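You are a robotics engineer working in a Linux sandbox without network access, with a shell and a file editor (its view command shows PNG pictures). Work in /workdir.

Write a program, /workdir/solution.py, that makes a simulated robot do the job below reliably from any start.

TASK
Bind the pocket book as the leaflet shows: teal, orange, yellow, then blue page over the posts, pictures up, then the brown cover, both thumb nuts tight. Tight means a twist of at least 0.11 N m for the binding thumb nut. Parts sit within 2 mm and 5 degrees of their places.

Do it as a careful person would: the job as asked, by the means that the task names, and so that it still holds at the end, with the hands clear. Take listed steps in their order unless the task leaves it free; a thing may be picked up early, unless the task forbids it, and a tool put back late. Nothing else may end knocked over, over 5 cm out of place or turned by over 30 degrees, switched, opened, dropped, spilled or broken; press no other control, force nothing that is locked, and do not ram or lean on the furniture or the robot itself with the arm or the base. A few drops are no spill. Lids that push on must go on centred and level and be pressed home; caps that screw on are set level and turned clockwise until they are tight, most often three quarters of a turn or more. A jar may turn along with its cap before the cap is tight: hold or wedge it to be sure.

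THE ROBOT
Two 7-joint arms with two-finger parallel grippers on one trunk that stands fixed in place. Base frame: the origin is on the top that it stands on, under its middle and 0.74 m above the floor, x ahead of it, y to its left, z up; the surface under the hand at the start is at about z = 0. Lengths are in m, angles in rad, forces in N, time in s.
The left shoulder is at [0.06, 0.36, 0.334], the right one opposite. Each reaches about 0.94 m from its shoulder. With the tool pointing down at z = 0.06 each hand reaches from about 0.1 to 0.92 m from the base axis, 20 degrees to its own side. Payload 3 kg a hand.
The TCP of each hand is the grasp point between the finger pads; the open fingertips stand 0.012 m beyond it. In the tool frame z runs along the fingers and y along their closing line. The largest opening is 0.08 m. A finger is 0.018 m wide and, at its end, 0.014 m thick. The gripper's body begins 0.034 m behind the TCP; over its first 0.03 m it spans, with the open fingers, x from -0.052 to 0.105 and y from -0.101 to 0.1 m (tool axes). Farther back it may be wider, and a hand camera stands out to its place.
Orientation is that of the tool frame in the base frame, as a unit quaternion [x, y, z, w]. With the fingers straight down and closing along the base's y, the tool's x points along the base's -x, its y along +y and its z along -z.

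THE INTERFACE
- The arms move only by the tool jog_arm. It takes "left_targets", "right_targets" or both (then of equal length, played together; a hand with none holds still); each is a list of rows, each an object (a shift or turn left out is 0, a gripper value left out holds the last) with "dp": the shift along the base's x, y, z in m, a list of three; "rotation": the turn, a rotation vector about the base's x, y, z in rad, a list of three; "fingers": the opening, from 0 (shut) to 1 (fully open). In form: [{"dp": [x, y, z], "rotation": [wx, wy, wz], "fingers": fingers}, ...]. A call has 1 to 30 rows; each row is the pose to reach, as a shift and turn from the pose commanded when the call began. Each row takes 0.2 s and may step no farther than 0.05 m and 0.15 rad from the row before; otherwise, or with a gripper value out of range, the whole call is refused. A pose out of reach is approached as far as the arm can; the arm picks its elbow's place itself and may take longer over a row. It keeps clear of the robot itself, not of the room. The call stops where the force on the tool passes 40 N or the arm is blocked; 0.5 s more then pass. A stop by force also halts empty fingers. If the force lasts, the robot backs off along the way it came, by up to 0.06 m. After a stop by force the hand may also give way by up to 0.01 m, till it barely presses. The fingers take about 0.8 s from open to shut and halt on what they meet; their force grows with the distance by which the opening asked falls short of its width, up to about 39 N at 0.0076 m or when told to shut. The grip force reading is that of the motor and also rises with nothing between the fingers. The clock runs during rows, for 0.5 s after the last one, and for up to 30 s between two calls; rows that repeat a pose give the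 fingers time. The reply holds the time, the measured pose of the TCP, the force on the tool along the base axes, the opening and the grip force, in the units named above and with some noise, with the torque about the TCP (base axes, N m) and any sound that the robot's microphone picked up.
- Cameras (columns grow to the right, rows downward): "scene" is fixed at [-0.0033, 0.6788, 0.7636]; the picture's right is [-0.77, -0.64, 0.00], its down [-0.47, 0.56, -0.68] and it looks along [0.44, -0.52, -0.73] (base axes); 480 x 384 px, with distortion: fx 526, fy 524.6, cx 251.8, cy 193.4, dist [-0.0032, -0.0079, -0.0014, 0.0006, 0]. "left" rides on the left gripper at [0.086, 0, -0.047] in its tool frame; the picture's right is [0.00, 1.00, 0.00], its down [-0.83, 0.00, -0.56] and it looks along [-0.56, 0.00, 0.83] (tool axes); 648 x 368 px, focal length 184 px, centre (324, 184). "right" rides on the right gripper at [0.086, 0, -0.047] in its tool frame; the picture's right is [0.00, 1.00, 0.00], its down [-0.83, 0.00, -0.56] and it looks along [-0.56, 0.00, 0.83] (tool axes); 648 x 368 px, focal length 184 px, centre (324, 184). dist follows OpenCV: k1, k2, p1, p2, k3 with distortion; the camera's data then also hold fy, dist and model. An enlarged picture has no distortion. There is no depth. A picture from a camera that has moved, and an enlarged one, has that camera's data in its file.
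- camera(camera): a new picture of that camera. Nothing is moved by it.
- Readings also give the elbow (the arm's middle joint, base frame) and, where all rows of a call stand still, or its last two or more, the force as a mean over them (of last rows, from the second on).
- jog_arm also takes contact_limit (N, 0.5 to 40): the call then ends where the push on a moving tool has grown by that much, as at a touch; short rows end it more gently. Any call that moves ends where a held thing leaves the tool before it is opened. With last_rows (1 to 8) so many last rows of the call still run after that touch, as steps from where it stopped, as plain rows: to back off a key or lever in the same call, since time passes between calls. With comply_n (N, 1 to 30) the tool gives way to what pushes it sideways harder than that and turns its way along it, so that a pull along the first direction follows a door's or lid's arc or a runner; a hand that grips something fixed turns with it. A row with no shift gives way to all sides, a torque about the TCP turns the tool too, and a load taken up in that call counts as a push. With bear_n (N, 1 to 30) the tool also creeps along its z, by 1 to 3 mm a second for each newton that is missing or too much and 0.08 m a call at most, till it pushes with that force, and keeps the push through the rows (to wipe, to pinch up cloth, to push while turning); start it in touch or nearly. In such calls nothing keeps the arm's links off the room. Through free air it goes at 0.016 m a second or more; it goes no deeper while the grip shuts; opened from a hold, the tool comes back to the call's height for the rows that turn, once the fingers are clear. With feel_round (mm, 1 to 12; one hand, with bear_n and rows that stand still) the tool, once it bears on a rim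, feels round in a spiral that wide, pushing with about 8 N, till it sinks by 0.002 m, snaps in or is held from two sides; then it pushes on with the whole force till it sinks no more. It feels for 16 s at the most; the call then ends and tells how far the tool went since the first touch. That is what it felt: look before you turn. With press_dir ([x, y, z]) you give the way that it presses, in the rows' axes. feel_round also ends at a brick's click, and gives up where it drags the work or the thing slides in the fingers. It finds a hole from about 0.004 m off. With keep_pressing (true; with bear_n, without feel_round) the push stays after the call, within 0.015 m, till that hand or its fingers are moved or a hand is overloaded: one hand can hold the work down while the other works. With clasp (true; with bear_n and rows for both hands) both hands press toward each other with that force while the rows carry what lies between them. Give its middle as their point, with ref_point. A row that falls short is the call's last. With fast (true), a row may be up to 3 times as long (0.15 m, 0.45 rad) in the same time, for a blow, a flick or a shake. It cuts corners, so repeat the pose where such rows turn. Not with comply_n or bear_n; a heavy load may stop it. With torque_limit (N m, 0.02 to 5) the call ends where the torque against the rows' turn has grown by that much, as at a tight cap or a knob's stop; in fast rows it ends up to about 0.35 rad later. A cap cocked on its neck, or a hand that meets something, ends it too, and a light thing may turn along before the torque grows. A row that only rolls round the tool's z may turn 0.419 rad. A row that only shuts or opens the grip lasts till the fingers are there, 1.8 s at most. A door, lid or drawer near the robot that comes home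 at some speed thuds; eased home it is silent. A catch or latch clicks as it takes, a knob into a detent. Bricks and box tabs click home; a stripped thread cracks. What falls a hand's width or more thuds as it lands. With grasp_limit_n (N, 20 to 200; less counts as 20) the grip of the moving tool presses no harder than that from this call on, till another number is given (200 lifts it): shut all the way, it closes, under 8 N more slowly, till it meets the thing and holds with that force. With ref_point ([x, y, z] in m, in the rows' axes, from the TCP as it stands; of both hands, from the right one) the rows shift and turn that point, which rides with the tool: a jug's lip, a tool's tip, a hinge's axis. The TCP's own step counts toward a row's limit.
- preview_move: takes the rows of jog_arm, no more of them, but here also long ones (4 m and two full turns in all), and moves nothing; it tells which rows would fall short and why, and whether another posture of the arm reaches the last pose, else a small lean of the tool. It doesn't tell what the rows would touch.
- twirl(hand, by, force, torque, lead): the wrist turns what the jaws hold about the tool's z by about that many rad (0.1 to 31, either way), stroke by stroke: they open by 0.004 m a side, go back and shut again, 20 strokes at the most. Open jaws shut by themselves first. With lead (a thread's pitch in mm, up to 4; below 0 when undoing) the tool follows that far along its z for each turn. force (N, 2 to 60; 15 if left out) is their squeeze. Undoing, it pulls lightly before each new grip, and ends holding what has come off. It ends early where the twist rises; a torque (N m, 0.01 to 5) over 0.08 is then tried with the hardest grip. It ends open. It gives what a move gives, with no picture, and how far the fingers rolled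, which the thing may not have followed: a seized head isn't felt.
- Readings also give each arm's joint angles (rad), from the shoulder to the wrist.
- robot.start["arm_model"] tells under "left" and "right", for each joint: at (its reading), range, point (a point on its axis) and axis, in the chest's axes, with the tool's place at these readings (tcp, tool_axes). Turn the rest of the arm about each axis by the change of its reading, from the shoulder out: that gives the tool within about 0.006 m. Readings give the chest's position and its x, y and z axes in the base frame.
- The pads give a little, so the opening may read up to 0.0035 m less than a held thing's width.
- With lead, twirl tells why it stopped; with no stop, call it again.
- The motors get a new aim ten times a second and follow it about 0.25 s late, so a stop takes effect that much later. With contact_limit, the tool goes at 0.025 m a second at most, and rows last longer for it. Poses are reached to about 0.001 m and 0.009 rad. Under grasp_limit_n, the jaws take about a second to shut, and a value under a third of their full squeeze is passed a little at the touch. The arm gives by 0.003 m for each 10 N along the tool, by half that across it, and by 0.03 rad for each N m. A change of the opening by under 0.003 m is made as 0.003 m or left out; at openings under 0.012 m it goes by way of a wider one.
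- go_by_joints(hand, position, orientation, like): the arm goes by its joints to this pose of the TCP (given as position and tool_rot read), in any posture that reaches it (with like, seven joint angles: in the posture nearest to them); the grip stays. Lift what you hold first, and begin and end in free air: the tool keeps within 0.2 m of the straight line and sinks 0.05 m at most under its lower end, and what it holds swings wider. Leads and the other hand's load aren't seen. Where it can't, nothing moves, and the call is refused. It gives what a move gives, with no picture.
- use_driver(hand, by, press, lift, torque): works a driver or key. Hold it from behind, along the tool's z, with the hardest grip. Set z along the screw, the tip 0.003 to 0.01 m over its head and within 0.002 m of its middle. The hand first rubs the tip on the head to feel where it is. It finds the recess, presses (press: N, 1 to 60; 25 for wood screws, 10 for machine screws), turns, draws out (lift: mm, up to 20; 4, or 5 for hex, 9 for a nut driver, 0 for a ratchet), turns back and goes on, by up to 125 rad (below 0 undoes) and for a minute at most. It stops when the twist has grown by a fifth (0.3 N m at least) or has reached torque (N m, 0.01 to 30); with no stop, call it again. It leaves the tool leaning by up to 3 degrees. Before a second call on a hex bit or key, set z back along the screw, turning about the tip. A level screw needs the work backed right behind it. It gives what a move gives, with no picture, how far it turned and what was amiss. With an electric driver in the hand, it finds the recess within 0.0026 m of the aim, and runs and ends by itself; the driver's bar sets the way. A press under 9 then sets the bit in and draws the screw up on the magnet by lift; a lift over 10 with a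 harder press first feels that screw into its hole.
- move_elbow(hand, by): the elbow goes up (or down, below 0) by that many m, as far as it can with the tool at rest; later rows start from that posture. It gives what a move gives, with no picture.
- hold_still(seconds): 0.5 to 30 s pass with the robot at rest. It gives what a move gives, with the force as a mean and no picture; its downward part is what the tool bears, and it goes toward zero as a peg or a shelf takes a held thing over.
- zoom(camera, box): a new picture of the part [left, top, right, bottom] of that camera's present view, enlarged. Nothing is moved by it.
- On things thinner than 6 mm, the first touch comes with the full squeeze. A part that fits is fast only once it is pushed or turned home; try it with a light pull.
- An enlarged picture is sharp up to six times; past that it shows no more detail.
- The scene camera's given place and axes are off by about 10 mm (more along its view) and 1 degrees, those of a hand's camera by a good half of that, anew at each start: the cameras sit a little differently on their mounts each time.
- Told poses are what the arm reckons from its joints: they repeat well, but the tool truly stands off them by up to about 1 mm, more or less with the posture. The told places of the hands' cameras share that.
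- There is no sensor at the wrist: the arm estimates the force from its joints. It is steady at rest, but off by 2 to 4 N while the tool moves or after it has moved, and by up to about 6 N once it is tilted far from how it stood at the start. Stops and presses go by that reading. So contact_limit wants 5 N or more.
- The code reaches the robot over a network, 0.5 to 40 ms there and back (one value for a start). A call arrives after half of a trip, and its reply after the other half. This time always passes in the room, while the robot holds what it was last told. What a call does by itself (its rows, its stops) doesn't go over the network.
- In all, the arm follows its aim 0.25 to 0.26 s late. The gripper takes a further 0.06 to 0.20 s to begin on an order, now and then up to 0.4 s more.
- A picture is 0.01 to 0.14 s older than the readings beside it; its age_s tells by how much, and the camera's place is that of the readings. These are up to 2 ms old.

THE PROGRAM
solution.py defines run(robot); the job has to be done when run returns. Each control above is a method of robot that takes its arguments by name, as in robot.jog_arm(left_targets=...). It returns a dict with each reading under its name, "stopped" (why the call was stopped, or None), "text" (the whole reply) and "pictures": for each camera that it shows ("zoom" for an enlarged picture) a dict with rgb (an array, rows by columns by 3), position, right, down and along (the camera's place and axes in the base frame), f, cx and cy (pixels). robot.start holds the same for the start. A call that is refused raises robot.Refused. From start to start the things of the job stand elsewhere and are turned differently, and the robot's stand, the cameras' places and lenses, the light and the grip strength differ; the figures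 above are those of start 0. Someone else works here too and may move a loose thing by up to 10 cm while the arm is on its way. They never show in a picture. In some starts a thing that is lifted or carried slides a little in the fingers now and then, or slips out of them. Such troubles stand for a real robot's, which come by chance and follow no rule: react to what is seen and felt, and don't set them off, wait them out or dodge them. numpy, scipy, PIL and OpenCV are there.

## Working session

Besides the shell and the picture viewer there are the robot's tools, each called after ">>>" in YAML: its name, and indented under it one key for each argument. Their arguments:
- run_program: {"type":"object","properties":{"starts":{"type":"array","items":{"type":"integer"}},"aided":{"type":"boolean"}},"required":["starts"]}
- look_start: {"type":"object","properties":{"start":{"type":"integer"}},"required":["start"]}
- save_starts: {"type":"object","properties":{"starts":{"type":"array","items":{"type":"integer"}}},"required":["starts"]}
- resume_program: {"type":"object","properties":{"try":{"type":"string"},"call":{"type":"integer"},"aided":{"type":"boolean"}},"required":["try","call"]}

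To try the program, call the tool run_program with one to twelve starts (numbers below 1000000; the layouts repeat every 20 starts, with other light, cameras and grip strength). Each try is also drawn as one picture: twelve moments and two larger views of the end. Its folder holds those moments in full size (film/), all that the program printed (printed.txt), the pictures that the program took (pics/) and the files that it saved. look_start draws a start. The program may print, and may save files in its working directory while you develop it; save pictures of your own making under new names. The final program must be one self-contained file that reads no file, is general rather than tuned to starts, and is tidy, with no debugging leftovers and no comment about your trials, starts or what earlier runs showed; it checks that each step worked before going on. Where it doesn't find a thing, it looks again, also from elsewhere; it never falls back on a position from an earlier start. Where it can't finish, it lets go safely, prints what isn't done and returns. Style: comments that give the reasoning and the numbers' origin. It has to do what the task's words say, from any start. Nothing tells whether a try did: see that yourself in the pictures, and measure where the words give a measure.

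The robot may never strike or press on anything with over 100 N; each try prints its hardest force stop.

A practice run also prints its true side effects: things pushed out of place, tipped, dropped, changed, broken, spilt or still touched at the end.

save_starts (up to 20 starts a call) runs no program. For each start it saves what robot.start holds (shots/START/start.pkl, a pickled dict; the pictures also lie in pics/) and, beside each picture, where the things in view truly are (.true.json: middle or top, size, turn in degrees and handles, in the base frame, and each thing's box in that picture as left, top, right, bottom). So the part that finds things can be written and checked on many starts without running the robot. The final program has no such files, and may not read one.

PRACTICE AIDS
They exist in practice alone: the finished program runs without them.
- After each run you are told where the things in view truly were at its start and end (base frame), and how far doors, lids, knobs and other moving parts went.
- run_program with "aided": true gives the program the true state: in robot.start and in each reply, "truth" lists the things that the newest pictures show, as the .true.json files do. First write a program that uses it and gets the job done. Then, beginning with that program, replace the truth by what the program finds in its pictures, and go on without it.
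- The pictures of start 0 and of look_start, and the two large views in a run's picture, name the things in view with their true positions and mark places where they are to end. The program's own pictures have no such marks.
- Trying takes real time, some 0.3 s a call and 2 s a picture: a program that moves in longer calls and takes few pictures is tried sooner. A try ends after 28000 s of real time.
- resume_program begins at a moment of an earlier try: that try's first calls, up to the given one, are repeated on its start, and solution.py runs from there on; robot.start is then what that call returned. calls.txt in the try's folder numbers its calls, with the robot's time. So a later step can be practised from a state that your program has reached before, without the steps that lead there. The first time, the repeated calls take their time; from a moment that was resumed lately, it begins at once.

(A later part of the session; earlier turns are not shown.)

>>> run_program:
  starts: [9,0,1,17]
  aided: true

```text
start 9: the program ran to its end; ended at 562 s after 412 calls; force stops 0; side effects: none; picture: runs/025_start9/film.png
truly, at the start (base frame, m): back cover with posts middle [0.32, 0.125, 0.033], turned -90.0 degrees; teal tabbed page middle [0.32, 0.307, 0.019], turned -90.0 degrees; orange tabbed page middle [0.32, -0.065, 0.019], turned -90.0 degrees; yellow tabbed page middle [0.32, 0.391, 0.019], turned -90.0 degrees; blue tabbed page middle [0.32, 0.019, 0.019], turned -90.0 degrees; brown front cover middle [0.32, 0.227, 0.019], turned -90.0 degrees; binding thumb nut middle [0.204, 0.047, 0.007], turned 68.0 degrees; binding thumb nut middle [0.379, -0.17, 0.016], turned 178.0 degrees; binding leaflet middle [0.618, 0.116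, 0.133], turned -88.0 degrees; binding project board middle [0.32, 0.125, 0.01], turned -90.0 degrees
truly, at the end (base frame, m): back cover with posts middle [0.321, 0.125, 0.033], turned -90.0 degrees; teal tabbed page middle [0.32, 0.121, 0.024], turned -90.0 degrees; orange tabbed page middle [0.32, 0.121, 0.027], turned -90.0 degrees; yellow tabbed page middle [0.32, 0.121, 0.03], turned -90.0 degrees; blue tabbed page middle [0.32, 0.121, 0.033], turned -90.0 degrees; brown front cover middle [0.32, 0.126, 0.037], turned -90.0 degrees; binding thumb nut middle [0.359, 0.141, 0.046], turned -118.0 degrees; binding thumb nut middle [0.283, 0.141, 0.046], turned -8.0 degrees; art brush middle [0.632, 0.79, 0.125], turned -175.0 degrees; art brush middle [0.625, 0.801, 0.126], turned -172.0 degrees
The book is bound, and both nuts are tight.

start 0: the program ran to its end; ended at 716 s after 541 calls; force stops 0; side effects: none; picture: runs/025_start0/film.png
truly, at the start (base frame, m): back cover with posts middle [0.32, 0.125, 0.033], turned -90.0 degrees; teal tabbed page middle [0.32, 0.307, 0.019], turned -90.0 degrees; orange tabbed page middle [0.32, -0.065, 0.019], turned -90.0 degrees; yellow tabbed page middle [0.32, 0.391, 0.019], turned -90.0 degrees; blue tabbed page middle [0.32, 0.019, 0.019], turned -90.0 degrees; brown front cover middle [0.32, 0.227, 0.019], turned -90.0 degrees; binding thumb nut middle [0.309, -0.173, 0.016], turned -158.0 degrees; binding thumb nut middle [0.399, -0.151, 0.016], turned 45.0 degrees; binding leaflet middle [0.608, 0.069, 0.133], turned -89.0 degrees; binding project board middle [0.32, 0.125, 0.01], turned -90.0 degrees
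truly, at the end (base frame, m): back cover with posts middle [0.32, 0.125, 0.033], turned -89.0 degrees; teal tabbed page middle [0.32, 0.121, 0.024], turned -89.0 degrees; orange tabbed page middle [0.32, 0.121, 0.027], turned -89.0 degrees; yellow tabbed page middle [0.32, 0.121, 0.03], turned -90.0 degrees; blue tabbed page middle [0.32, 0.121, 0.033], turned -90.0 degrees; brown front cover middle [0.32, 0.125, 0.037], turned -90.0 degrees; binding thumb nut middle [0.358, 0.142, 0.046], turned 92.0 degrees; binding thumb nut middle [0.282, 0.141, 0.046], turned 158.0 degrees
Setback: the left hand was stopped: stopped in row 4 (left hand): the held thing left the tool; the commanded pose is now the measured one
The book is bound, and both nuts are tight.

start 1: the program ran to its end; ended at 335 s after 264 calls; force stops 1, the hardest at 40 N; side effects: none; picture: runs/025_start1/film.png
truly, at the start (base frame, m): back cover with posts middle [0.32, 0.175, 0.033], turned -90.0 degrees; teal tabbed page middle [0.32, 0.357, 0.019], turned -90.0 degrees; orange tabbed page middle [0.32, -0.015, 0.019], turned -90.0 degrees; yellow tabbed page middle [0.32, 0.441, 0.019], turned -90.0 degrees; blue tabbed page middle [0.32, 0.069, 0.019], turned -90.0 degrees; brown front cover middle [0.32, 0.277, 0.019], turned -90.0 degrees; binding thumb nut middle [0.212, -0.032, 0.01], turned 151.0 degrees; binding thumb nut middle [0.444, -0.12, 0.007], turned -135.0 degrees; binding leaflet middle [0.604, 0.131, 0.133], turned -86.0 degrees
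truly, at the end (base frame, m): back cover with posts middle [0.32, 0.177, 0.033], turned -90.0 degrees; teal tabbed page middle [0.32, 0.173, 0.024], turned -90.0 degrees; orange tabbed page middle [0.32, 0.173, 0.027], turned -90.0 degrees; yellow tabbed page middle [0.32, 0.173, 0.03], turned -90.0 degrees; blue tabbed page middle [0.319, 0.173, 0.033], turned -90.0 degrees; brown front cover middle [0.32, 0.177, 0.037], turned -90.0 degrees; binding thumb nut middle [0.211, -0.031, 0.01], turned 152.0 degrees; binding thumb nut middle [0.444, -0.12, 0.007], turned -135.0 degrees
Setback: a finger met something beside the nut
Setback: a finger met something beside the nut
Setback: a finger met something beside the nut
Setback: a finger met something beside the nut
Setback: a finger met something beside the nut
Setback: a finger met something beside the nut
Setback: a finger met something beside the nut
Stopped: 7 tries failed. Not on the posts: nothing. Nuts not tight: 2.

start 17: the program ran to its end; ended at 506 s after 413 calls; force stops 1, the hardest at 40 N; side effects: none; picture: runs/025_start17/film.png
truly, at the start (base frame, m): back cover with posts middle [0.272, 0.172, 0.033], turned -90.0 degrees; teal tabbed page middle [0.273, 0.354, 0.019], turned -90.0 degrees; orange tabbed page middle [0.271, -0.018, 0.019], turned -90.0 degrees; yellow tabbed page middle [0.273, 0.438, 0.019], turned -90.0 degrees; blue tabbed page middle [0.271, 0.066, 0.019], turned -90.0 degrees; brown front cover middle [0.272, 0.274, 0.019], turned -90.0 degrees; binding thumb nut middle [0.249, -0.128, 0.016], turned 165.0 degrees; binding thumb nut middle [0.383, -0.093, 0.011], turned -87.0 degrees; binding leaflet middle [0.577, 0.167, 0.133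], turned -91.0 degrees; binding project board middle [0.272, 0.172, 0.01], turned -90.0 degrees
truly, at the end (base frame, m): back cover with posts middle [0.273, 0.172, 0.033], turned -91.0 degrees; teal tabbed page middle [0.272, 0.169, 0.024], turned -91.0 degrees; orange tabbed page middle [0.272, 0.169, 0.027], turned -91.0 degrees; yellow tabbed page middle [0.273, 0.169, 0.03], turned -91.0 degrees; blue tabbed page middle [0.272, 0.169, 0.033], turned -91.0 degrees; brown front cover middle [0.272, 0.172, 0.037], turned -91.0 degrees; binding thumb nut middle [0.235, 0.189, 0.046], turned -123.0 degrees; binding thumb nut middle [0.383, -0.093, 0.011], turned -87.0 degrees; binding leaflet middle [0.577, 0.167, 0.133], turned -91.0 degrees; binding project board middle [0.272, 0.173, 0.01], turned -90.0 degrees; art brush middle [0.582, 0.84, 0.125], turned -175.0 degrees
Setback: the nut doesn't get tight
Setback: the right hand fell short of its goal
Setback: the right hand fell short of its goal
Setback: the right hand was stopped: stopped in row 2 (right hand): the force on the tool passed its limit at 40 N (the readings are from after the stop); the commanded pose is now the measured one
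Setback: the right hand fell short of its goal
Setback: the right hand fell short of its goal
Setback: the right hand fell short of its goal
Stopped: 7 tries failed. Not on the posts: nothing. Nuts not tight: 2.
The right hand couldn't be taken to its rest: the right hand was stopped: stopped in row 11 (right hand): the arm was blocked (forearm on something outside); the commanded pose is now the measured one
```

```bash
cd /workdir; sed -n '/STAGE nuts/,$p' runs/025_start9/dbg.txt | grep -v -E '^ *[0-9]+ +[0-9.]+ (book|posts|track) ' | cut -c1-200
```

```text
 96 119.7 STAGE nuts leaflet@[528.2  61.3   0.    1.  -60.    1.8] cpu 27
108 129.1 calibrated right [ 8.4  -3.15 -6.08  0.24  0.22  0.02] [0.69 0.73 0.61 0.61] book@[318.7 125.4  19.1   0.1   0.2  -0.1] err[-1.2  0.3 -0.2] yaw -0.1 tilt 0/0 board@[318.6 124.9   0.9   0.1  
113 147.2 nuts [(1.83, [0.378, -0.168, 0.009]), (1.56, [0.202, 0.048, 0.0]), (0.48, [0.589, 0.024, 0.0]), (0.45, [0.546, 0.242, 0.0])]
117 153.8 found 0.77 nut@[ 378.1 -170.2    8.2   -0.7    0.1    0. ] err[-0.9 -0.1 -0.8] tilt 1/0
119 155.6 grip [ -0.   0.  18.   0. 180.   0.] 0.038 at [ 379.93 -170.27   24.96    0.    179.79   -0.87]
126 168.2 held nut [  -1.48   -1.16   16.52   -0.19 -178.82   -0.06] 0.016
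129 171.6    move right at [282.4  141.4   59.3  163.33  75.37   0.  ] miss [0.25 0.17 2.64] F [0.3 0.1 1.3] stopped in row 7 (right hand): the force on the tool changed by as much as was asked; the c
129 171.6 offered 3.36 stopped in row 7 (right hand): the force on the tool changed by as much as was asked; the commanded pose now lies on the row's line, as far along as the tool got
133 175.1 gap 4.51
135 178.4 run 4.3 spun 0.012 rel 251 nz 50 book -1
140 187.7 gap 4.78
142 191.0 run 4.3 spun -0.03 rel 2 nz 49 book 0
146 199.4 gap 4.04
148 202.8 run 4.3 spun -0.006 rel 116 nz 49 book 0
152 211.0 gap 3.54
154 214.3 run 4.3 spun -0.002 rel 231 nz 48 book 0
159 223.1 gap 2.58
161 226.4 run 4.3 spun -0.014 rel 345 nz 48 book 0
166 235.4 gap 2.52
168 238.7 run 4.3 spun -0.008 rel 98 nz 47 book 0
173 247.8 gap 1.69
175 251.2 run 4.3 spun -0.014 rel 210 nz 47 book 0
180 259.9 gap 1.34
182 263.2 run 4.3 spun -0.003 rel 325 nz 46 book 0
186 271.3 gap 0.67
188 273.7 run 2.16 spun -0.001 rel 202 nz 46 book 0
190 276.8 run 0.4 spun -0.002 rel 179 nz 46 book 0
192 278.8 run 0.4 spun -0.003 rel 156 nz 46 book 0
194 280.8 run 0.4 spun -0.003 rel 134 nz 46 book 0
196 282.8 run 0.4 spun 0.018 rel 118 nz 46 book -1
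198 284.8 run 0.4 spun 0.314 rel 115 nz 46 book -19
205 292.1 ratchet 0 gap -0.79 push 9.4 spun -0.001 rel 106 nz 46 book 0
213 299.9 ratchet 1 gap -1.06 push 11.1 spun 0.003 rel 87 nz 46 book 0
220 306.9 ratchet 2 gap -1.19 push 8.1 spun 0.006 rel 87 nz 46 book -1
227 314.0 ratchet 3 gap -1.36 push 9.2 spun 0.136 rel 85 nz 46 book -8
235 322.3 ratchet 4 gap -1.33 push 8.2 spun 0.027 rel 85 nz 46 book -2
242 329.5 ratchet 5 gap -1.49 push 8.8 spun 0.008 rel 84 nz 46 book 0
249 336.4 ratchet 6 gap -1.5 push 8.8 spun 0.113 rel 83 nz 46 book -6
257 344.2 ratchet 7 gap -1.35 push 8.2 spun 0.009 rel 84 nz 46 book -1
264 351.5 ratchet 8 gap -1.58 push 8.7 spun 0.009 rel 82 nz 46 book 0
272 359.1 ratchet 9 gap -1.52 push 9.3 spun 0.078 rel 82 nz 46 book -5
285 371.6 nuts [(0.77, [0.2, 0.051, 0.0]), (0.54, [0.547, 0.233, 0.0]), (0.5, [0.541, 0.028, 0.0]), (0.42, [0.21, 0.033, 0.0])]
289 380.2 found 0.79 nut@[203.7  47.    0.1  -0.7  -2.9  -0. ] err[-0.7  0.1  0.1] tilt 3/0
291 383.8 grip [ -0.   0.  18.   0. 180.   0.] 0.038 at [204.46  46.91  16.27  -0.   179.95   0.15]
298 395.9 held nut [  -1.88   -1.94   16.99   -0.36 -178.45   -0.86] 0.03
301 399.2    move right at [ 360.    139.6    59.8  -167.79  -65.17   -0.18] miss [ 0.07 -0.13  3.4 ] F [-1.2 -2.2  0.9] stopped in row 7 (right hand): the force on the tool changed by as much as was 
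301 399.2 offered 2.61 stopped in row 7 (right hand): the force on the tool changed by as much as was asked; the commanded pose now lies on the row's line, as far along as the tool got
305 402.6 gap 4.59
307 406.0 run 4.3 spun -0.003 rel 138 nz 50 book 0
312 415.6 gap 4.72
314 418.9 run 4.3 spun 0.001 rel 252 nz 49 book 0
318 427.3 gap 4.24
320 430.6 run 4.3 spun 0.001 rel 5 nz 49 book 0
324 438.8 gap 3.63
326 442.1 run 4.3 spun -0.001 rel 118 nz 48 book 0
330 450.1 gap 3.07
332 453.4 run 4.3 spun -0.004 rel 232 nz 48 book 0
337 463.1 gap 3.15
339 466.5 run 4.3 spun -0.003 rel 348 nz 47 book 0
344 475.6 gap 2.14
346 479.0 run 4.3 spun -0.001 rel 102 nz 47 book 1
351 488.2 gap 1.67
353 491.5 run 4.3 spun -0.009 rel 216 nz 46 book 1
358 501.2 gap 1.05
360 504.6 run 4.3 spun 0.357 rel 350 nz 46 book -19
368 515.4 ratchet 0 gap -1.12 push 11.4 spun 0.054 rel 342 nz 46 book -3
375 522.2 ratchet 1 gap -1.37 push 12.3 spun 0.273 rel 336 nz 46 book -16
382 529.4 ratchet 2 gap -1.47 push 10.6 spun 0.185 rel 334 nz 46 book -12
389 536.0 ratchet 3 gap -1.55 push 11.7 spun 0.341 rel 333 nz 46 book -20
396 542.9 ratchet 4 gap -1.67 push 10.7 spun 0.286 rel 333 nz 46 book -18
404 550.9 ratchet 5 gap -1.65 push 9.7 spun 0.175 rel 331 nz 46 book -10
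412 561.6 END elbows {'left': [array([-0.01,  0.21,  0.54]), array([0.27, 0.37, 0.66])], 'right': [array([-0.02, -0.45,  0.53]), array([ 0.29, -0.15,  0.65])]} cpu 123
```

```bash
cd /workdir; sed -n '/STAGE nuts/,$p' runs/025_start1/dbg.txt | cut -c1-220 | head -48
```

```text
101 126.7 STAGE nuts leaflet@[507.5 129.3   0.    1.6 -60.    2.7] cpu 27
113 136.4 calibrated right [ 1.86 -0.97  0.17 -0.71 -1.59  2.33] [0.84 0.7  0.69 0.69] book@[319.6 176.7  19.6  -0.4   0.   -2.3] err[-0.4  0.8  0.3] yaw -2.3 tilt 0/0 board@[319.6 175.5   1.4  -0.5   0.   -2.4] err[-0.4
113 136.4 posts [-0.06  0.21 -0.03  0.44 -0.    0.01] [319.54 176.88  19.57   0.     0.    -2.32]
118 155.9 nuts [(1.84, [0.442, -0.131, 0.0]), (1.62, [0.21, -0.032, 0.0]), (0.52, [0.581, 0.024, 0.0]), (0.48, [0.584, 0.004, 0.0])]
122 163.4 found 0.83 nut@[ 444.6 -119.    -0.5   -0.9   -0.2   -0. ] err[ 0.5  1.1 -0.5] tilt 1/0
124 165.1 track 0.82 moved [ 0.25  1.13 -0.9   0.08 -0.23 -0.  ] nut@[ 444.8 -117.9   -1.4    0.1   -0.2   -0. ] err[ 0.8  2.1 -1.4] tilt 0/0
124 165.1 grip [ -0.    -0.    18.   -90.   155.88   0.  ] 0.038 at [ 444.74 -117.93   16.56  -89.88  155.68   -0.08]
126 168.5    move right at [ 444.8  -117.8    21.3   -89.81  155.86    0.  ] miss [0.06 0.13 4.74] F [ 0.6 -2.3  0.6] stopped in row 5 (right hand): the force on the tool changed by as much as was asked; the commanded po
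126 168.5 SETBACK a finger met something beside the nut
132 175.5 book 0.84 moved [ 0.15  0.48 -0.45  0.69  0.05  0.24] book@[319.8 177.1  19.2   0.2   0.   -2.1] err[-0.2  0.1 -0.1] yaw -2.1 tilt 0/0
132 175.5 posts [ 0.01  0.17  0.01 -0.24 -0.05  0.1 ] [319.79 177.3   19.16   0.     0.    -1.99]
136 179.4 track 0.23 moved [-0.39 -1.45 -3.08  1.05 -0.94  0.  ] nut@[282.  193.2  38.6   1.1  -0.9   0. ] err[ 70.9 225.   35.6] tilt 1/51
140 183.0 nuts [(1.74, [0.449, -0.128, 0.0]), (1.41, [0.227, -0.04, 0.012]), (0.51, [0.557, 0.219, 0.0]), (0.5, [0.541, 0.027, 0.0])]
144 190.3 found 0.81 nut@[ 444.6 -118.8   -0.3   -0.6   -1.4   -0. ] err[ 0.4  1.3 -0.3] tilt 2/0
146 192.1 track 0.82 moved [ 0.1   1.08 -1.25  0.18 -0.28 -0.  ] nut@[ 444.7 -117.7   -1.6    0.2   -0.3   -0. ] err[ 0.7  2.3 -1.6] tilt 0/0
146 192.1 grip [ -0.    -0.    18.   -90.   155.88   0.  ] 0.038 at [ 444.61 -117.76   16.4   -89.83  155.6     0.02]
148 195.4    move right at [ 444.5  -116.9    21.5   -89.89  155.68   -0.18] miss [-0.11  0.86  5.1 ] F [ 1.6 -0.3  0.9] stopped in row 4 (right hand): the force on the tool changed by as much as was asked; the commanded
148 195.4 SETBACK a finger met something beside the nut
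154 202.3 book 0.83 moved [-0.14  0.05 -0.09  0.01 -0.08 -0.03] book@[319.6 177.2  19.1   0.3  -0.   -2.1] err[-0.4  0.1 -0.2] yaw -2.1 tilt 0/0
154 202.3 posts [ 0.09  0.2   0.01 -0.25  0.03  0.06] [319.72 177.39  19.07   0.     0.    -2.07]
158 206.2 track 0.23 moved [-0.58 -1.49 -3.18  0.85 -0.06 -0.  ] nut@[281.7 193.3  38.4   0.9  -0.1  -0. ] err[ 70.7 225.2  35.4] tilt 1/51
162 209.4 nuts [(1.74, [0.446, -0.128, 0.0]), (1.54, [0.221, -0.035, 0.012]), (0.52, [0.542, 0.248, 0.0]), (0.43, [0.539, 0.024, 0.0])]
166 216.6 found 0.81 nut@[ 444.6 -118.8   -0.5   -1.    -1.1   -0. ] err[ 0.5  1.4 -0.5] tilt 2/0
168 218.3 track 0.82 moved [ 0.23  1.13 -1.28  0.17 -0.24 -0.  ] nut@[ 444.9 -117.6   -1.8    0.2   -0.2   -0. ] err[ 0.8  2.3 -1.8] tilt 0/0
168 218.3 grip [ -0.    -0.    18.   -90.   155.88   0.  ] 0.038 at [ 444.79 -117.7    16.23  -89.85  155.63    0.03]
170 221.8    move right at [ 444.9  -117.2    21.4   -90.02  155.61    0.18] miss [0.11 0.5  5.17] F [-0.9  1.5  0.3] stopped in row 5 (right hand): the force on the tool changed by as much as was asked; the commanded po
170 221.8 SETBACK a finger met something beside the nut
176 228.5 book 0.82 moved [-0.01  0.06  0.14  0.07  0.01  0.01] book@[319.6 177.3  19.2   0.3  -0.   -2.1] err[-0.4  0.2 -0.1] yaw -2.1 tilt 0/0
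176 228.5 posts [ 0.01  0.25  0.01 -0.33  0.02  0.1 ] [319.64 177.51  19.22   0.     0.    -2.01]
180 232.4 track 0.24 moved [-0.02 -1.4  -2.9   2.76 -0.89  0.  ] nut@[282.2 193.4  38.8   2.8  -0.9   0. ] err[ 71.1 224.1  35.8] tilt 3/51
184 235.1 nuts [(1.78, [0.442, -0.131, 0.0]), (1.59, [0.21, -0.032, 0.0]), (0.51, [0.581, 0.024, 0.0]), (0.5, [0.672, 0.109, 0.0])]
188 242.6 found 0.81 nut@[ 444.6 -119.1   -0.3   -1.    -0.4   -0. ] err[ 0.5  1.  -0.3] tilt 1/0
190 244.3 track 0.82 moved [ 0.1   1.35 -1.49  0.29 -0.15  0.  ] nut@[ 444.7 -117.8   -1.8    0.3   -0.1    0. ] err[ 0.7  2.2 -1.8] tilt 0/0
190 244.3 grip [ -0.    -0.    18.   -90.   155.88   0.  ] 0.038 at [ 444.63 -117.88   16.23  -89.86  155.65    0.28]
192 247.7    move right at [ 445.   -117.5    21.2   -90.14  155.81    0.36] miss [0.37 0.38 4.97] F [ 0.6 -0.3  0. ] stopped in row 4 (right hand): the force on the tool changed by as much as was asked; the commanded po
192 247.7 SETBACK a finger met something beside the nut
198 254.8 book 0.83 moved [ 0.12  0.25 -0.11  0.07 -0.09 -0.02] book@[319.7 177.5  19.1   0.4  -0.1  -2.1] err[-0.3  0.4 -0.2] yaw -2.1 tilt 0/0
198 254.8 posts [ 0.08  0.28  0.02 -0.4   0.11  0.08] [319.84 177.77  19.12   0.     0.    -2.06]
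202 258.7 track 0.22 moved [-0.09 -1.49 -3.49  2.42 -0.79 -0.01] nut@[282.3 193.6  38.1   2.4  -0.8  -0. ] err[ 71.3 224.3  35.1] tilt 3/51
206 262.3 nuts [(1.71, [0.449, -0.129, 0.0]), (1.36, [0.227, -0.04, 0.012]), (0.51, [0.541, 0.025, 0.0]), (0.5, [0.558, 0.219, 0.0])]
210 269.8 found 0.82 nut@[ 445.  -118.6   -0.6   -0.7   -1.8   -0. ] err[ 0.7  1.5 -0.6] tilt 2/0
212 271.5 track 0.83 moved [-0.19  0.63 -1.08  0.12 -0.33 -0.  ] nut@[ 444.8 -118.    -1.7    0.1   -0.3   -0. ] err[ 0.7  2.  -1.7] tilt 0/0
212 271.5 grip [ -0.    -0.    18.   -90.   155.88   0.  ] 0.038 at [ 444.66 -117.99   16.3   -89.83  155.59   -0.09]
214 274.8    move right at [ 444.8  -117.8    21.    -90.02  155.61    0.18] miss [0.14 0.19 4.7 ] F [ 0.4 -1.2  0.8] stopped in row 4 (right hand): the force on the tool changed by as much as was asked; the commanded po
214 274.8 SETBACK a finger met something beside the nut
220 281.7 book 0.84 moved [-0.21 -0.1  -0.13 -0.06  0.04  0.01] book@[319.5 177.4  19.    0.3  -0.1  -2.1] err[-0.5  0.3 -0.3] yaw -2.1 tilt 0/0
220 281.7 posts [ 0.05  0.27  0.01 -0.34  0.07  0.05] [319.59 177.68  18.98   0.     0.    -2.07]
224 285.7 track 0.22 moved [-0.49 -1.58 -2.96  1.52  0.13  0.  ] nut@[281.7 193.5  38.5   1.5   0.1   0. ] err[ 70.7 224.3  35.5] tilt 2/51
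```

```bash
cd /workdir; sed -n '/STAGE nuts/,$p' runs/025_start17/dbg.txt | grep -v -E '^ *[0-9]+ +[0-9.]+ (book|posts|track) ' | cut -c1-250; grep -E 'ratchet|run .* spun 0\.[1-9]|SETBACK|found|calib' runs/025_start0/dbg.txt | cut -c1-200
```

```text
 96 118.2 STAGE nuts leaflet@[473.6 168.1   0.    0.  -60.    0. ] cpu 26
108 127.6 calibrated right [ 7.64 -0.33 -4.81 -0.37 -0.2   0.92] [0.85 0.8  0.72 0.74] book@[271.2 172.9  18.9  -0.1   0.   -1.7] err[-0.8  0.9 -0.4] yaw -1.7 tilt 0/0 board@[271.  172.5   0.6   0.1  -0.   -1.7] err[-1.   0.5  0.1] yaw -1.7 tilt 0/0
113 146.3 nuts [(1.66, [0.246, -0.129, 0.008]), (1.09, [0.383, -0.096, 0.0]), (1.08, [0.683, 0.101, 0.0]), (0.56, [0.651, 0.15, 0.0])]
117 157.2 found 0.74 nut@[ 249.1 -126.     9.3    0.3   -4.8   91.3] err[-0.2  1.6  0.3] tilt 4/0
119 163.7 grip [ -1.55   0.89  17.82  43.71 163.12  -4.39] 0.038 at [ 247.83 -127.61   24.99  175.54   30.13  -16.07]
124 169.3 stand [ 325.86  -67.96   10.3    -0.21   -1.28 -139.25] -0.19
132 180.0 found 0.79 nut@[328.6 -66.9   9.1  -2.   -2.2  -0. ] err[-0.6  0.3  0.1] tilt 3/0
134 181.8 grip [   0.     -0.     18.   -155.88   90.      0.  ] 0.038 at [327.54 -64.4   25.05 155.25 -89.63   1.35]
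140 190.6 held nut [  0.53  -1.26  17.26 155.59 -89.83   1.08] 0.014
143 194.0    move right at [233.4  187.7   59.7  159.27  83.86  -0.18] miss [-0.22 -0.02  1.81] F [-0.5  1.   0.7] stopped in row 7 (right hand): the force on the tool changed by as much as was asked; the commanded pose now l
143 194.0 offered 4.19 stopped in row 7 (right hand): the force on the tool changed by as much as was asked; the commanded pose now lies on the row's line, as far along as the tool got
147 197.3 gap 3.83
149 200.7 run 4.3 spun 0.015 rel 124 nz 50 book -1
154 209.9 gap 4.18
156 213.2 run 4.3 spun 0.006 rel 243 nz 49 book -2
161 221.9 gap 3.7
163 225.3 run 4.3 spun 0.004 rel 358 nz 49 book -2
167 233.3 gap 3.14
169 236.6 run 4.3 spun 0.003 rel 111 nz 48 book -2
173 244.6 gap 2.13
175 247.9 run 4.3 spun 0.012 rel 224 nz 48 book -2
179 256.0 gap 1.86
181 259.3 run 4.3 spun 0.006 rel 338 nz 47 book -3
185 267.3 gap 1.26
187 270.6 run 4.3 spun 0.015 rel 97 nz 47 book -4
191 279.0 gap 0.67
193 281.3 run 2.09 spun 0.0 rel 338 nz 46 book -4
195 284.3 run 0.4 spun -0.001 rel 316 nz 46 book -4
197 286.2 run 0.4 spun 0.002 rel 293 nz 46 book -4
199 288.2 run 0.4 spun -0.0 rel 271 nz 46 book -4
201 290.1 run 0.4 spun -0.0 rel 251 nz 46 book -4
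203 292.1 run 0.4 spun 0.001 rel 228 nz 46 book -4
205 294.0 run 0.21 spun 0.001 rel 216 nz 46 book -4
210 300.8 gap 0.25
212 302.1 run 0.4 spun 0.002 rel 193 nz 46 book -4
214 304.1 run 0.4 spun -0.005 rel 170 nz 46 book -4
216 306.0 run 0.4 spun 0.003 rel 148 nz 46 book -4
218 307.9 run 0.4 spun -0.001 rel 125 nz 46 book -4
220 309.8 run 0.4 spun 0.001 rel 102 nz 46 book -4
222 311.7 run 0.4 spun 0.0 rel 80 nz 46 book -4
224 313.6 run 0.4 spun 0.001 rel 57 nz 46 book -4
226 315.5 run 0.4 spun -0.001 rel 35 nz 46 book -4
228 317.5 run 0.4 spun 0.005 rel 17 nz 46 book -4
230 319.4 run 0.4 spun 0.001 rel 355 nz 46 book -4
232 321.3 run 0.3 spun 0.022 rel 341 nz 46 book -5
236 327.0 gap 0.04
238 328.3 run 0.4 spun 0.268 rel 340 nz 46 book -21
246 336.3 ratchet 0 gap -0.72 push 6.6 spun 0.007 rel 339 nz 46 book 0
253 343.2 ratchet 1 gap -0.49 push 5.8 spun 0.004 rel 337 nz 46 book -1
261 351.1 ratchet 2 gap -0.91 push 8.6 spun 0.136 rel 330 nz 46 book -8
268 357.7 ratchet 3 gap -1.21 push 5.9 spun 0.008 rel 330 nz 46 book -2
275 364.9 ratchet 4 gap -0.71 push 6.7 spun 0.236 rel 329 nz 46 book -14
282 371.9 ratchet 5 gap -1.14 push 6.5 spun 0.123 rel 330 nz 46 book -8
289 378.3 ratchet 6 gap -1.22 push 7.8 spun 0.221 rel 330 nz 46 book -14
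296 385.2 ratchet 7 gap -1.3 push 6.0 spun 0.067 rel 329 nz 46 book -9
303 392.1 ratchet 8 gap -1.34 push 6.7 spun 0.105 rel 329 nz 46 book -10
310 398.7 ratchet 9 gap -1.33 push 6.9 spun 0.002 rel 329 nz 46 book 0
317 405.9 ratchet 10 gap -0.84 push 7.8 spun 0.228 rel 329 nz 46 book -13
324 412.9 ratchet 11 gap -1.16 push 7.2 spun 0.115 rel 329 nz 46 book -7
331 419.5 ratchet 12 gap -1.27 push 7.0 spun 0.008 rel 328 nz 46 book -1
338 426.7 ratchet 13 gap -0.87 push 6.6 spun 0.014 rel 329 nz 46 book -1
346 434.6 ratchet 14 gap -1.11 push 7.8 spun 0.141 rel 329 nz 46 book -8
353 441.2 ratchet 15 gap -1.45 push 6.9 spun 0.021 rel 329 nz 46 book -2
360 448.4 ratchet 16 gap -0.83 push 7.1 spun 0.219 rel 329 nz 46 book -13
367 455.6 ratchet 17 gap -1.11 push 6.8 spun 0.135 rel 328 nz 46 book -8
375 463.1 ratchet 18 gap -1.38 push 7.9 spun 0.314 rel 329 nz 46 book -19
382 469.8 ratchet 19 gap -0.8 push 8.0 spun 0.219 rel 328 nz 46 book -13
383 471.7 SETBACK the nut doesn't get tight
388 477.0    move right at [250.4  192.4   91.1  171.64 -27.37  31.08] miss [14.25 -8.53  5.2 ] F [0.7 0.5 0.3] None
388 477.0 SETBACK the right hand fell short of its goal
390 478.4    move right at [250.5  192.5   91.1  171.64 -27.37  31.08] miss [ 14.35  -8.43 -34.8 ] F [0.7 0.7 0.2] None
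391 479.4    move right at [250.3  193.    53.   171.56 -27.36  30.89] miss [ 14.15  -7.93 -32.9 ] F [0.4 2.3 3. ] None
391 479.4 SETBACK the right hand fell short of its goal
393 481.2    move right at [250.8  191.7   91.3  171.64 -27.37  31.08] miss [ 14.65  -9.23 -34.6 ] F [ 1.2  1.  -0.7] None
394 482.3    move right at [250.2  191.3   52.7  171.04 -27.3   31.18] miss [ 14.05  -9.63 -33.2 ] F [-0.1  0.8  0.7] stopped in row 2 (right hand): the force on the tool passed its limit at 40 N (the readings are from after the
394 482.3 SETBACK the right hand was stopped: stopped in row 2 (right hand): the force on the tool passed its limit at 40 N (the readings are from after the stop); the commanded pose is now the measured one
403 494.0    move right at [ 242.    224.9    93.7   114.25 -113.92   23.9 ] miss [ -0.04 -10.51   5.13] F [0.1 0.  0.7] None
403 494.0 SETBACK the right hand fell short of its goal
405 496.1    move right at [ 241.9   225.6   133.7   114.33 -114.     23.92] miss [-0.14 -9.81  5.13] F [-0.8  0.6  0.5] None
406 497.3    move right at [ 279.    207.1    91.3   114.25 -113.92   23.9 ] miss [ -0.03 -10.44   5.26] F [-1.1  0.2  0.2] None
406 497.3 SETBACK the right hand fell short of its goal
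408 499.4    move right at [ 279.1   206.8   131.2   114.23 -113.9    24.07] miss [  0.07 -10.74   5.16] F [-0.9  0.5 -0.5] None
409 500.5    move right at [ 278.6   207.6    91.    114.23 -113.9    24.07] miss [-0.43 -9.94  4.96] F [-0.1  0.6  1.4] None
409 500.5 SETBACK the right hand fell short of its goal
411 502.5    move right at [ 278.5   207.1   130.9   114.23 -113.9    24.07] miss [ -0.53 -10.44   4.86] F [ 0.2  0.8 -1.7] None
412 505.5    move right at [ 373.5   -82.6   315.4    59.97 -165.81    2.12] miss [ -76.5  217.4 -134.6] F [-1.5  0.1  0.3] stopped in row 11 (right hand): the arm was blocked (forearm on something outside); the commanded pose is now 
413 506.4 END elbows {'left': [array([0.05, 0.23, 0.57]), array([0.25, 0.4 , 0.66])], 'right': [array([-0.02, -0.51,  0.45]), array([ 0.29, -0.1 ,  0.66])]} cpu 107
 15  21.6 calibrated left [-0.57  3.4   1.92 -0.23  0.55 -0.47] [0.86 0.88 0.81 0.88] book@[320.1 125.   19.   -0.1  -0.1   0.2] err[ 0.1  0.1 -0.3] yaw 0.2 tilt 0/0 board@[320.2 125.1   0.2   0.1   0
 88 112.1 SETBACK the left hand was stopped: stopped in row 4 (left hand): the held thing left the tool; the commanded pose is now the measured one
102 129.5 found 0.91 brown@[319.7 127.2  41.9   2.5   6.3  -2.4] err[-0.1  0.1 -0.2] yaw 0.6 tilt 7/7
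135 168.5 calibrated right [-0.94 -1.74 -7.61  0.13  0.08  0.21] [0.77 0.78 0.69 0.68] book@[319.8 123.9  19.2   0.1  -0.   -1. ] err[-0.2 -1.1 -0.1] yaw -1.0 tilt 0/0 board@[319.4 124.3   0.7  -0.2  
144 195.5 found 0.77 nut@[ 399.2 -151.6    9.2   -0.6   -1.6   -0. ] err[-0.  -0.6  0.2] tilt 2/0
239 338.5 run 0.4 spun 0.14 rel 266 nz 46 book -14
247 346.5 ratchet 0 gap -1.2 push 10.2 spun 0.002 rel 250 nz 46 book 0
255 354.3 ratchet 1 gap -1.05 push 7.8 spun 0.039 rel 250 nz 46 book -1
263 362.6 ratchet 2 gap -1.21 push 7.6 spun 0.008 rel 250 nz 46 book 0
271 370.6 ratchet 3 gap -1.61 push 9.0 spun 0.088 rel 249 nz 46 book -5
278 377.5 ratchet 4 gap -1.4 push 7.5 spun -0.002 rel 249 nz 46 book 0
285 384.9 ratchet 5 gap -1.36 push 7.4 spun 0.01 rel 248 nz 46 book 0
293 392.9 ratchet 6 gap -1.72 push 8.0 spun 0.097 rel 248 nz 46 book -5
301 401.1 ratchet 7 gap -1.41 push 7.3 spun 0.008 rel 248 nz 46 book 0
309 409.2 ratchet 8 gap -1.55 push 8.1 spun 0.003 rel 248 nz 46 book 0
317 417.1 ratchet 9 gap -2.01 push 8.5 spun 0.097 rel 247 nz 46 book -4
334 437.9 found 0.84 nut@[ 308.8 -174.     8.5   -1.4    0.5    0.1] err[-0.1 -0.8 -0.5] tilt 1/0
353 470.3 found 0.82 nut@[ 428.8 -235.    -1.    -0.2   -0.4   -0. ] err[ 0.8 -1.  -1. ] tilt 0/0
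385 511.0 found 0.83 nut@[378.5 262.4   8.5   1.4  -2.5  -0. ] err[-0.9 -0.8 -0.5] tilt 3/0
485 656.9 run 0.3 spun 0.265 rel 204 nz 46 book -22
493 665.4 ratchet 0 gap -0.5 push 10.0 spun 0.046 rel 193 nz 46 book -3
500 672.1 ratchet 1 gap -0.71 push 10.0 spun 0.222 rel 185 nz 46 book -13
507 679.5 ratchet 2 gap -1.07 push 8.7 spun 0.185 rel 183 nz 46 book -11
514 686.1 ratchet 3 gap -1.05 push 10.5 spun 0.353 rel 182 nz 46 book -20
521 693.4 ratchet 4 gap -1.06 push 9.8 spun 0.281 rel 183 nz 46 book -17
528 700.3 ratchet 5 gap -1.41 push 9.1 spun 0.17 rel 181 nz 46 book -10
```

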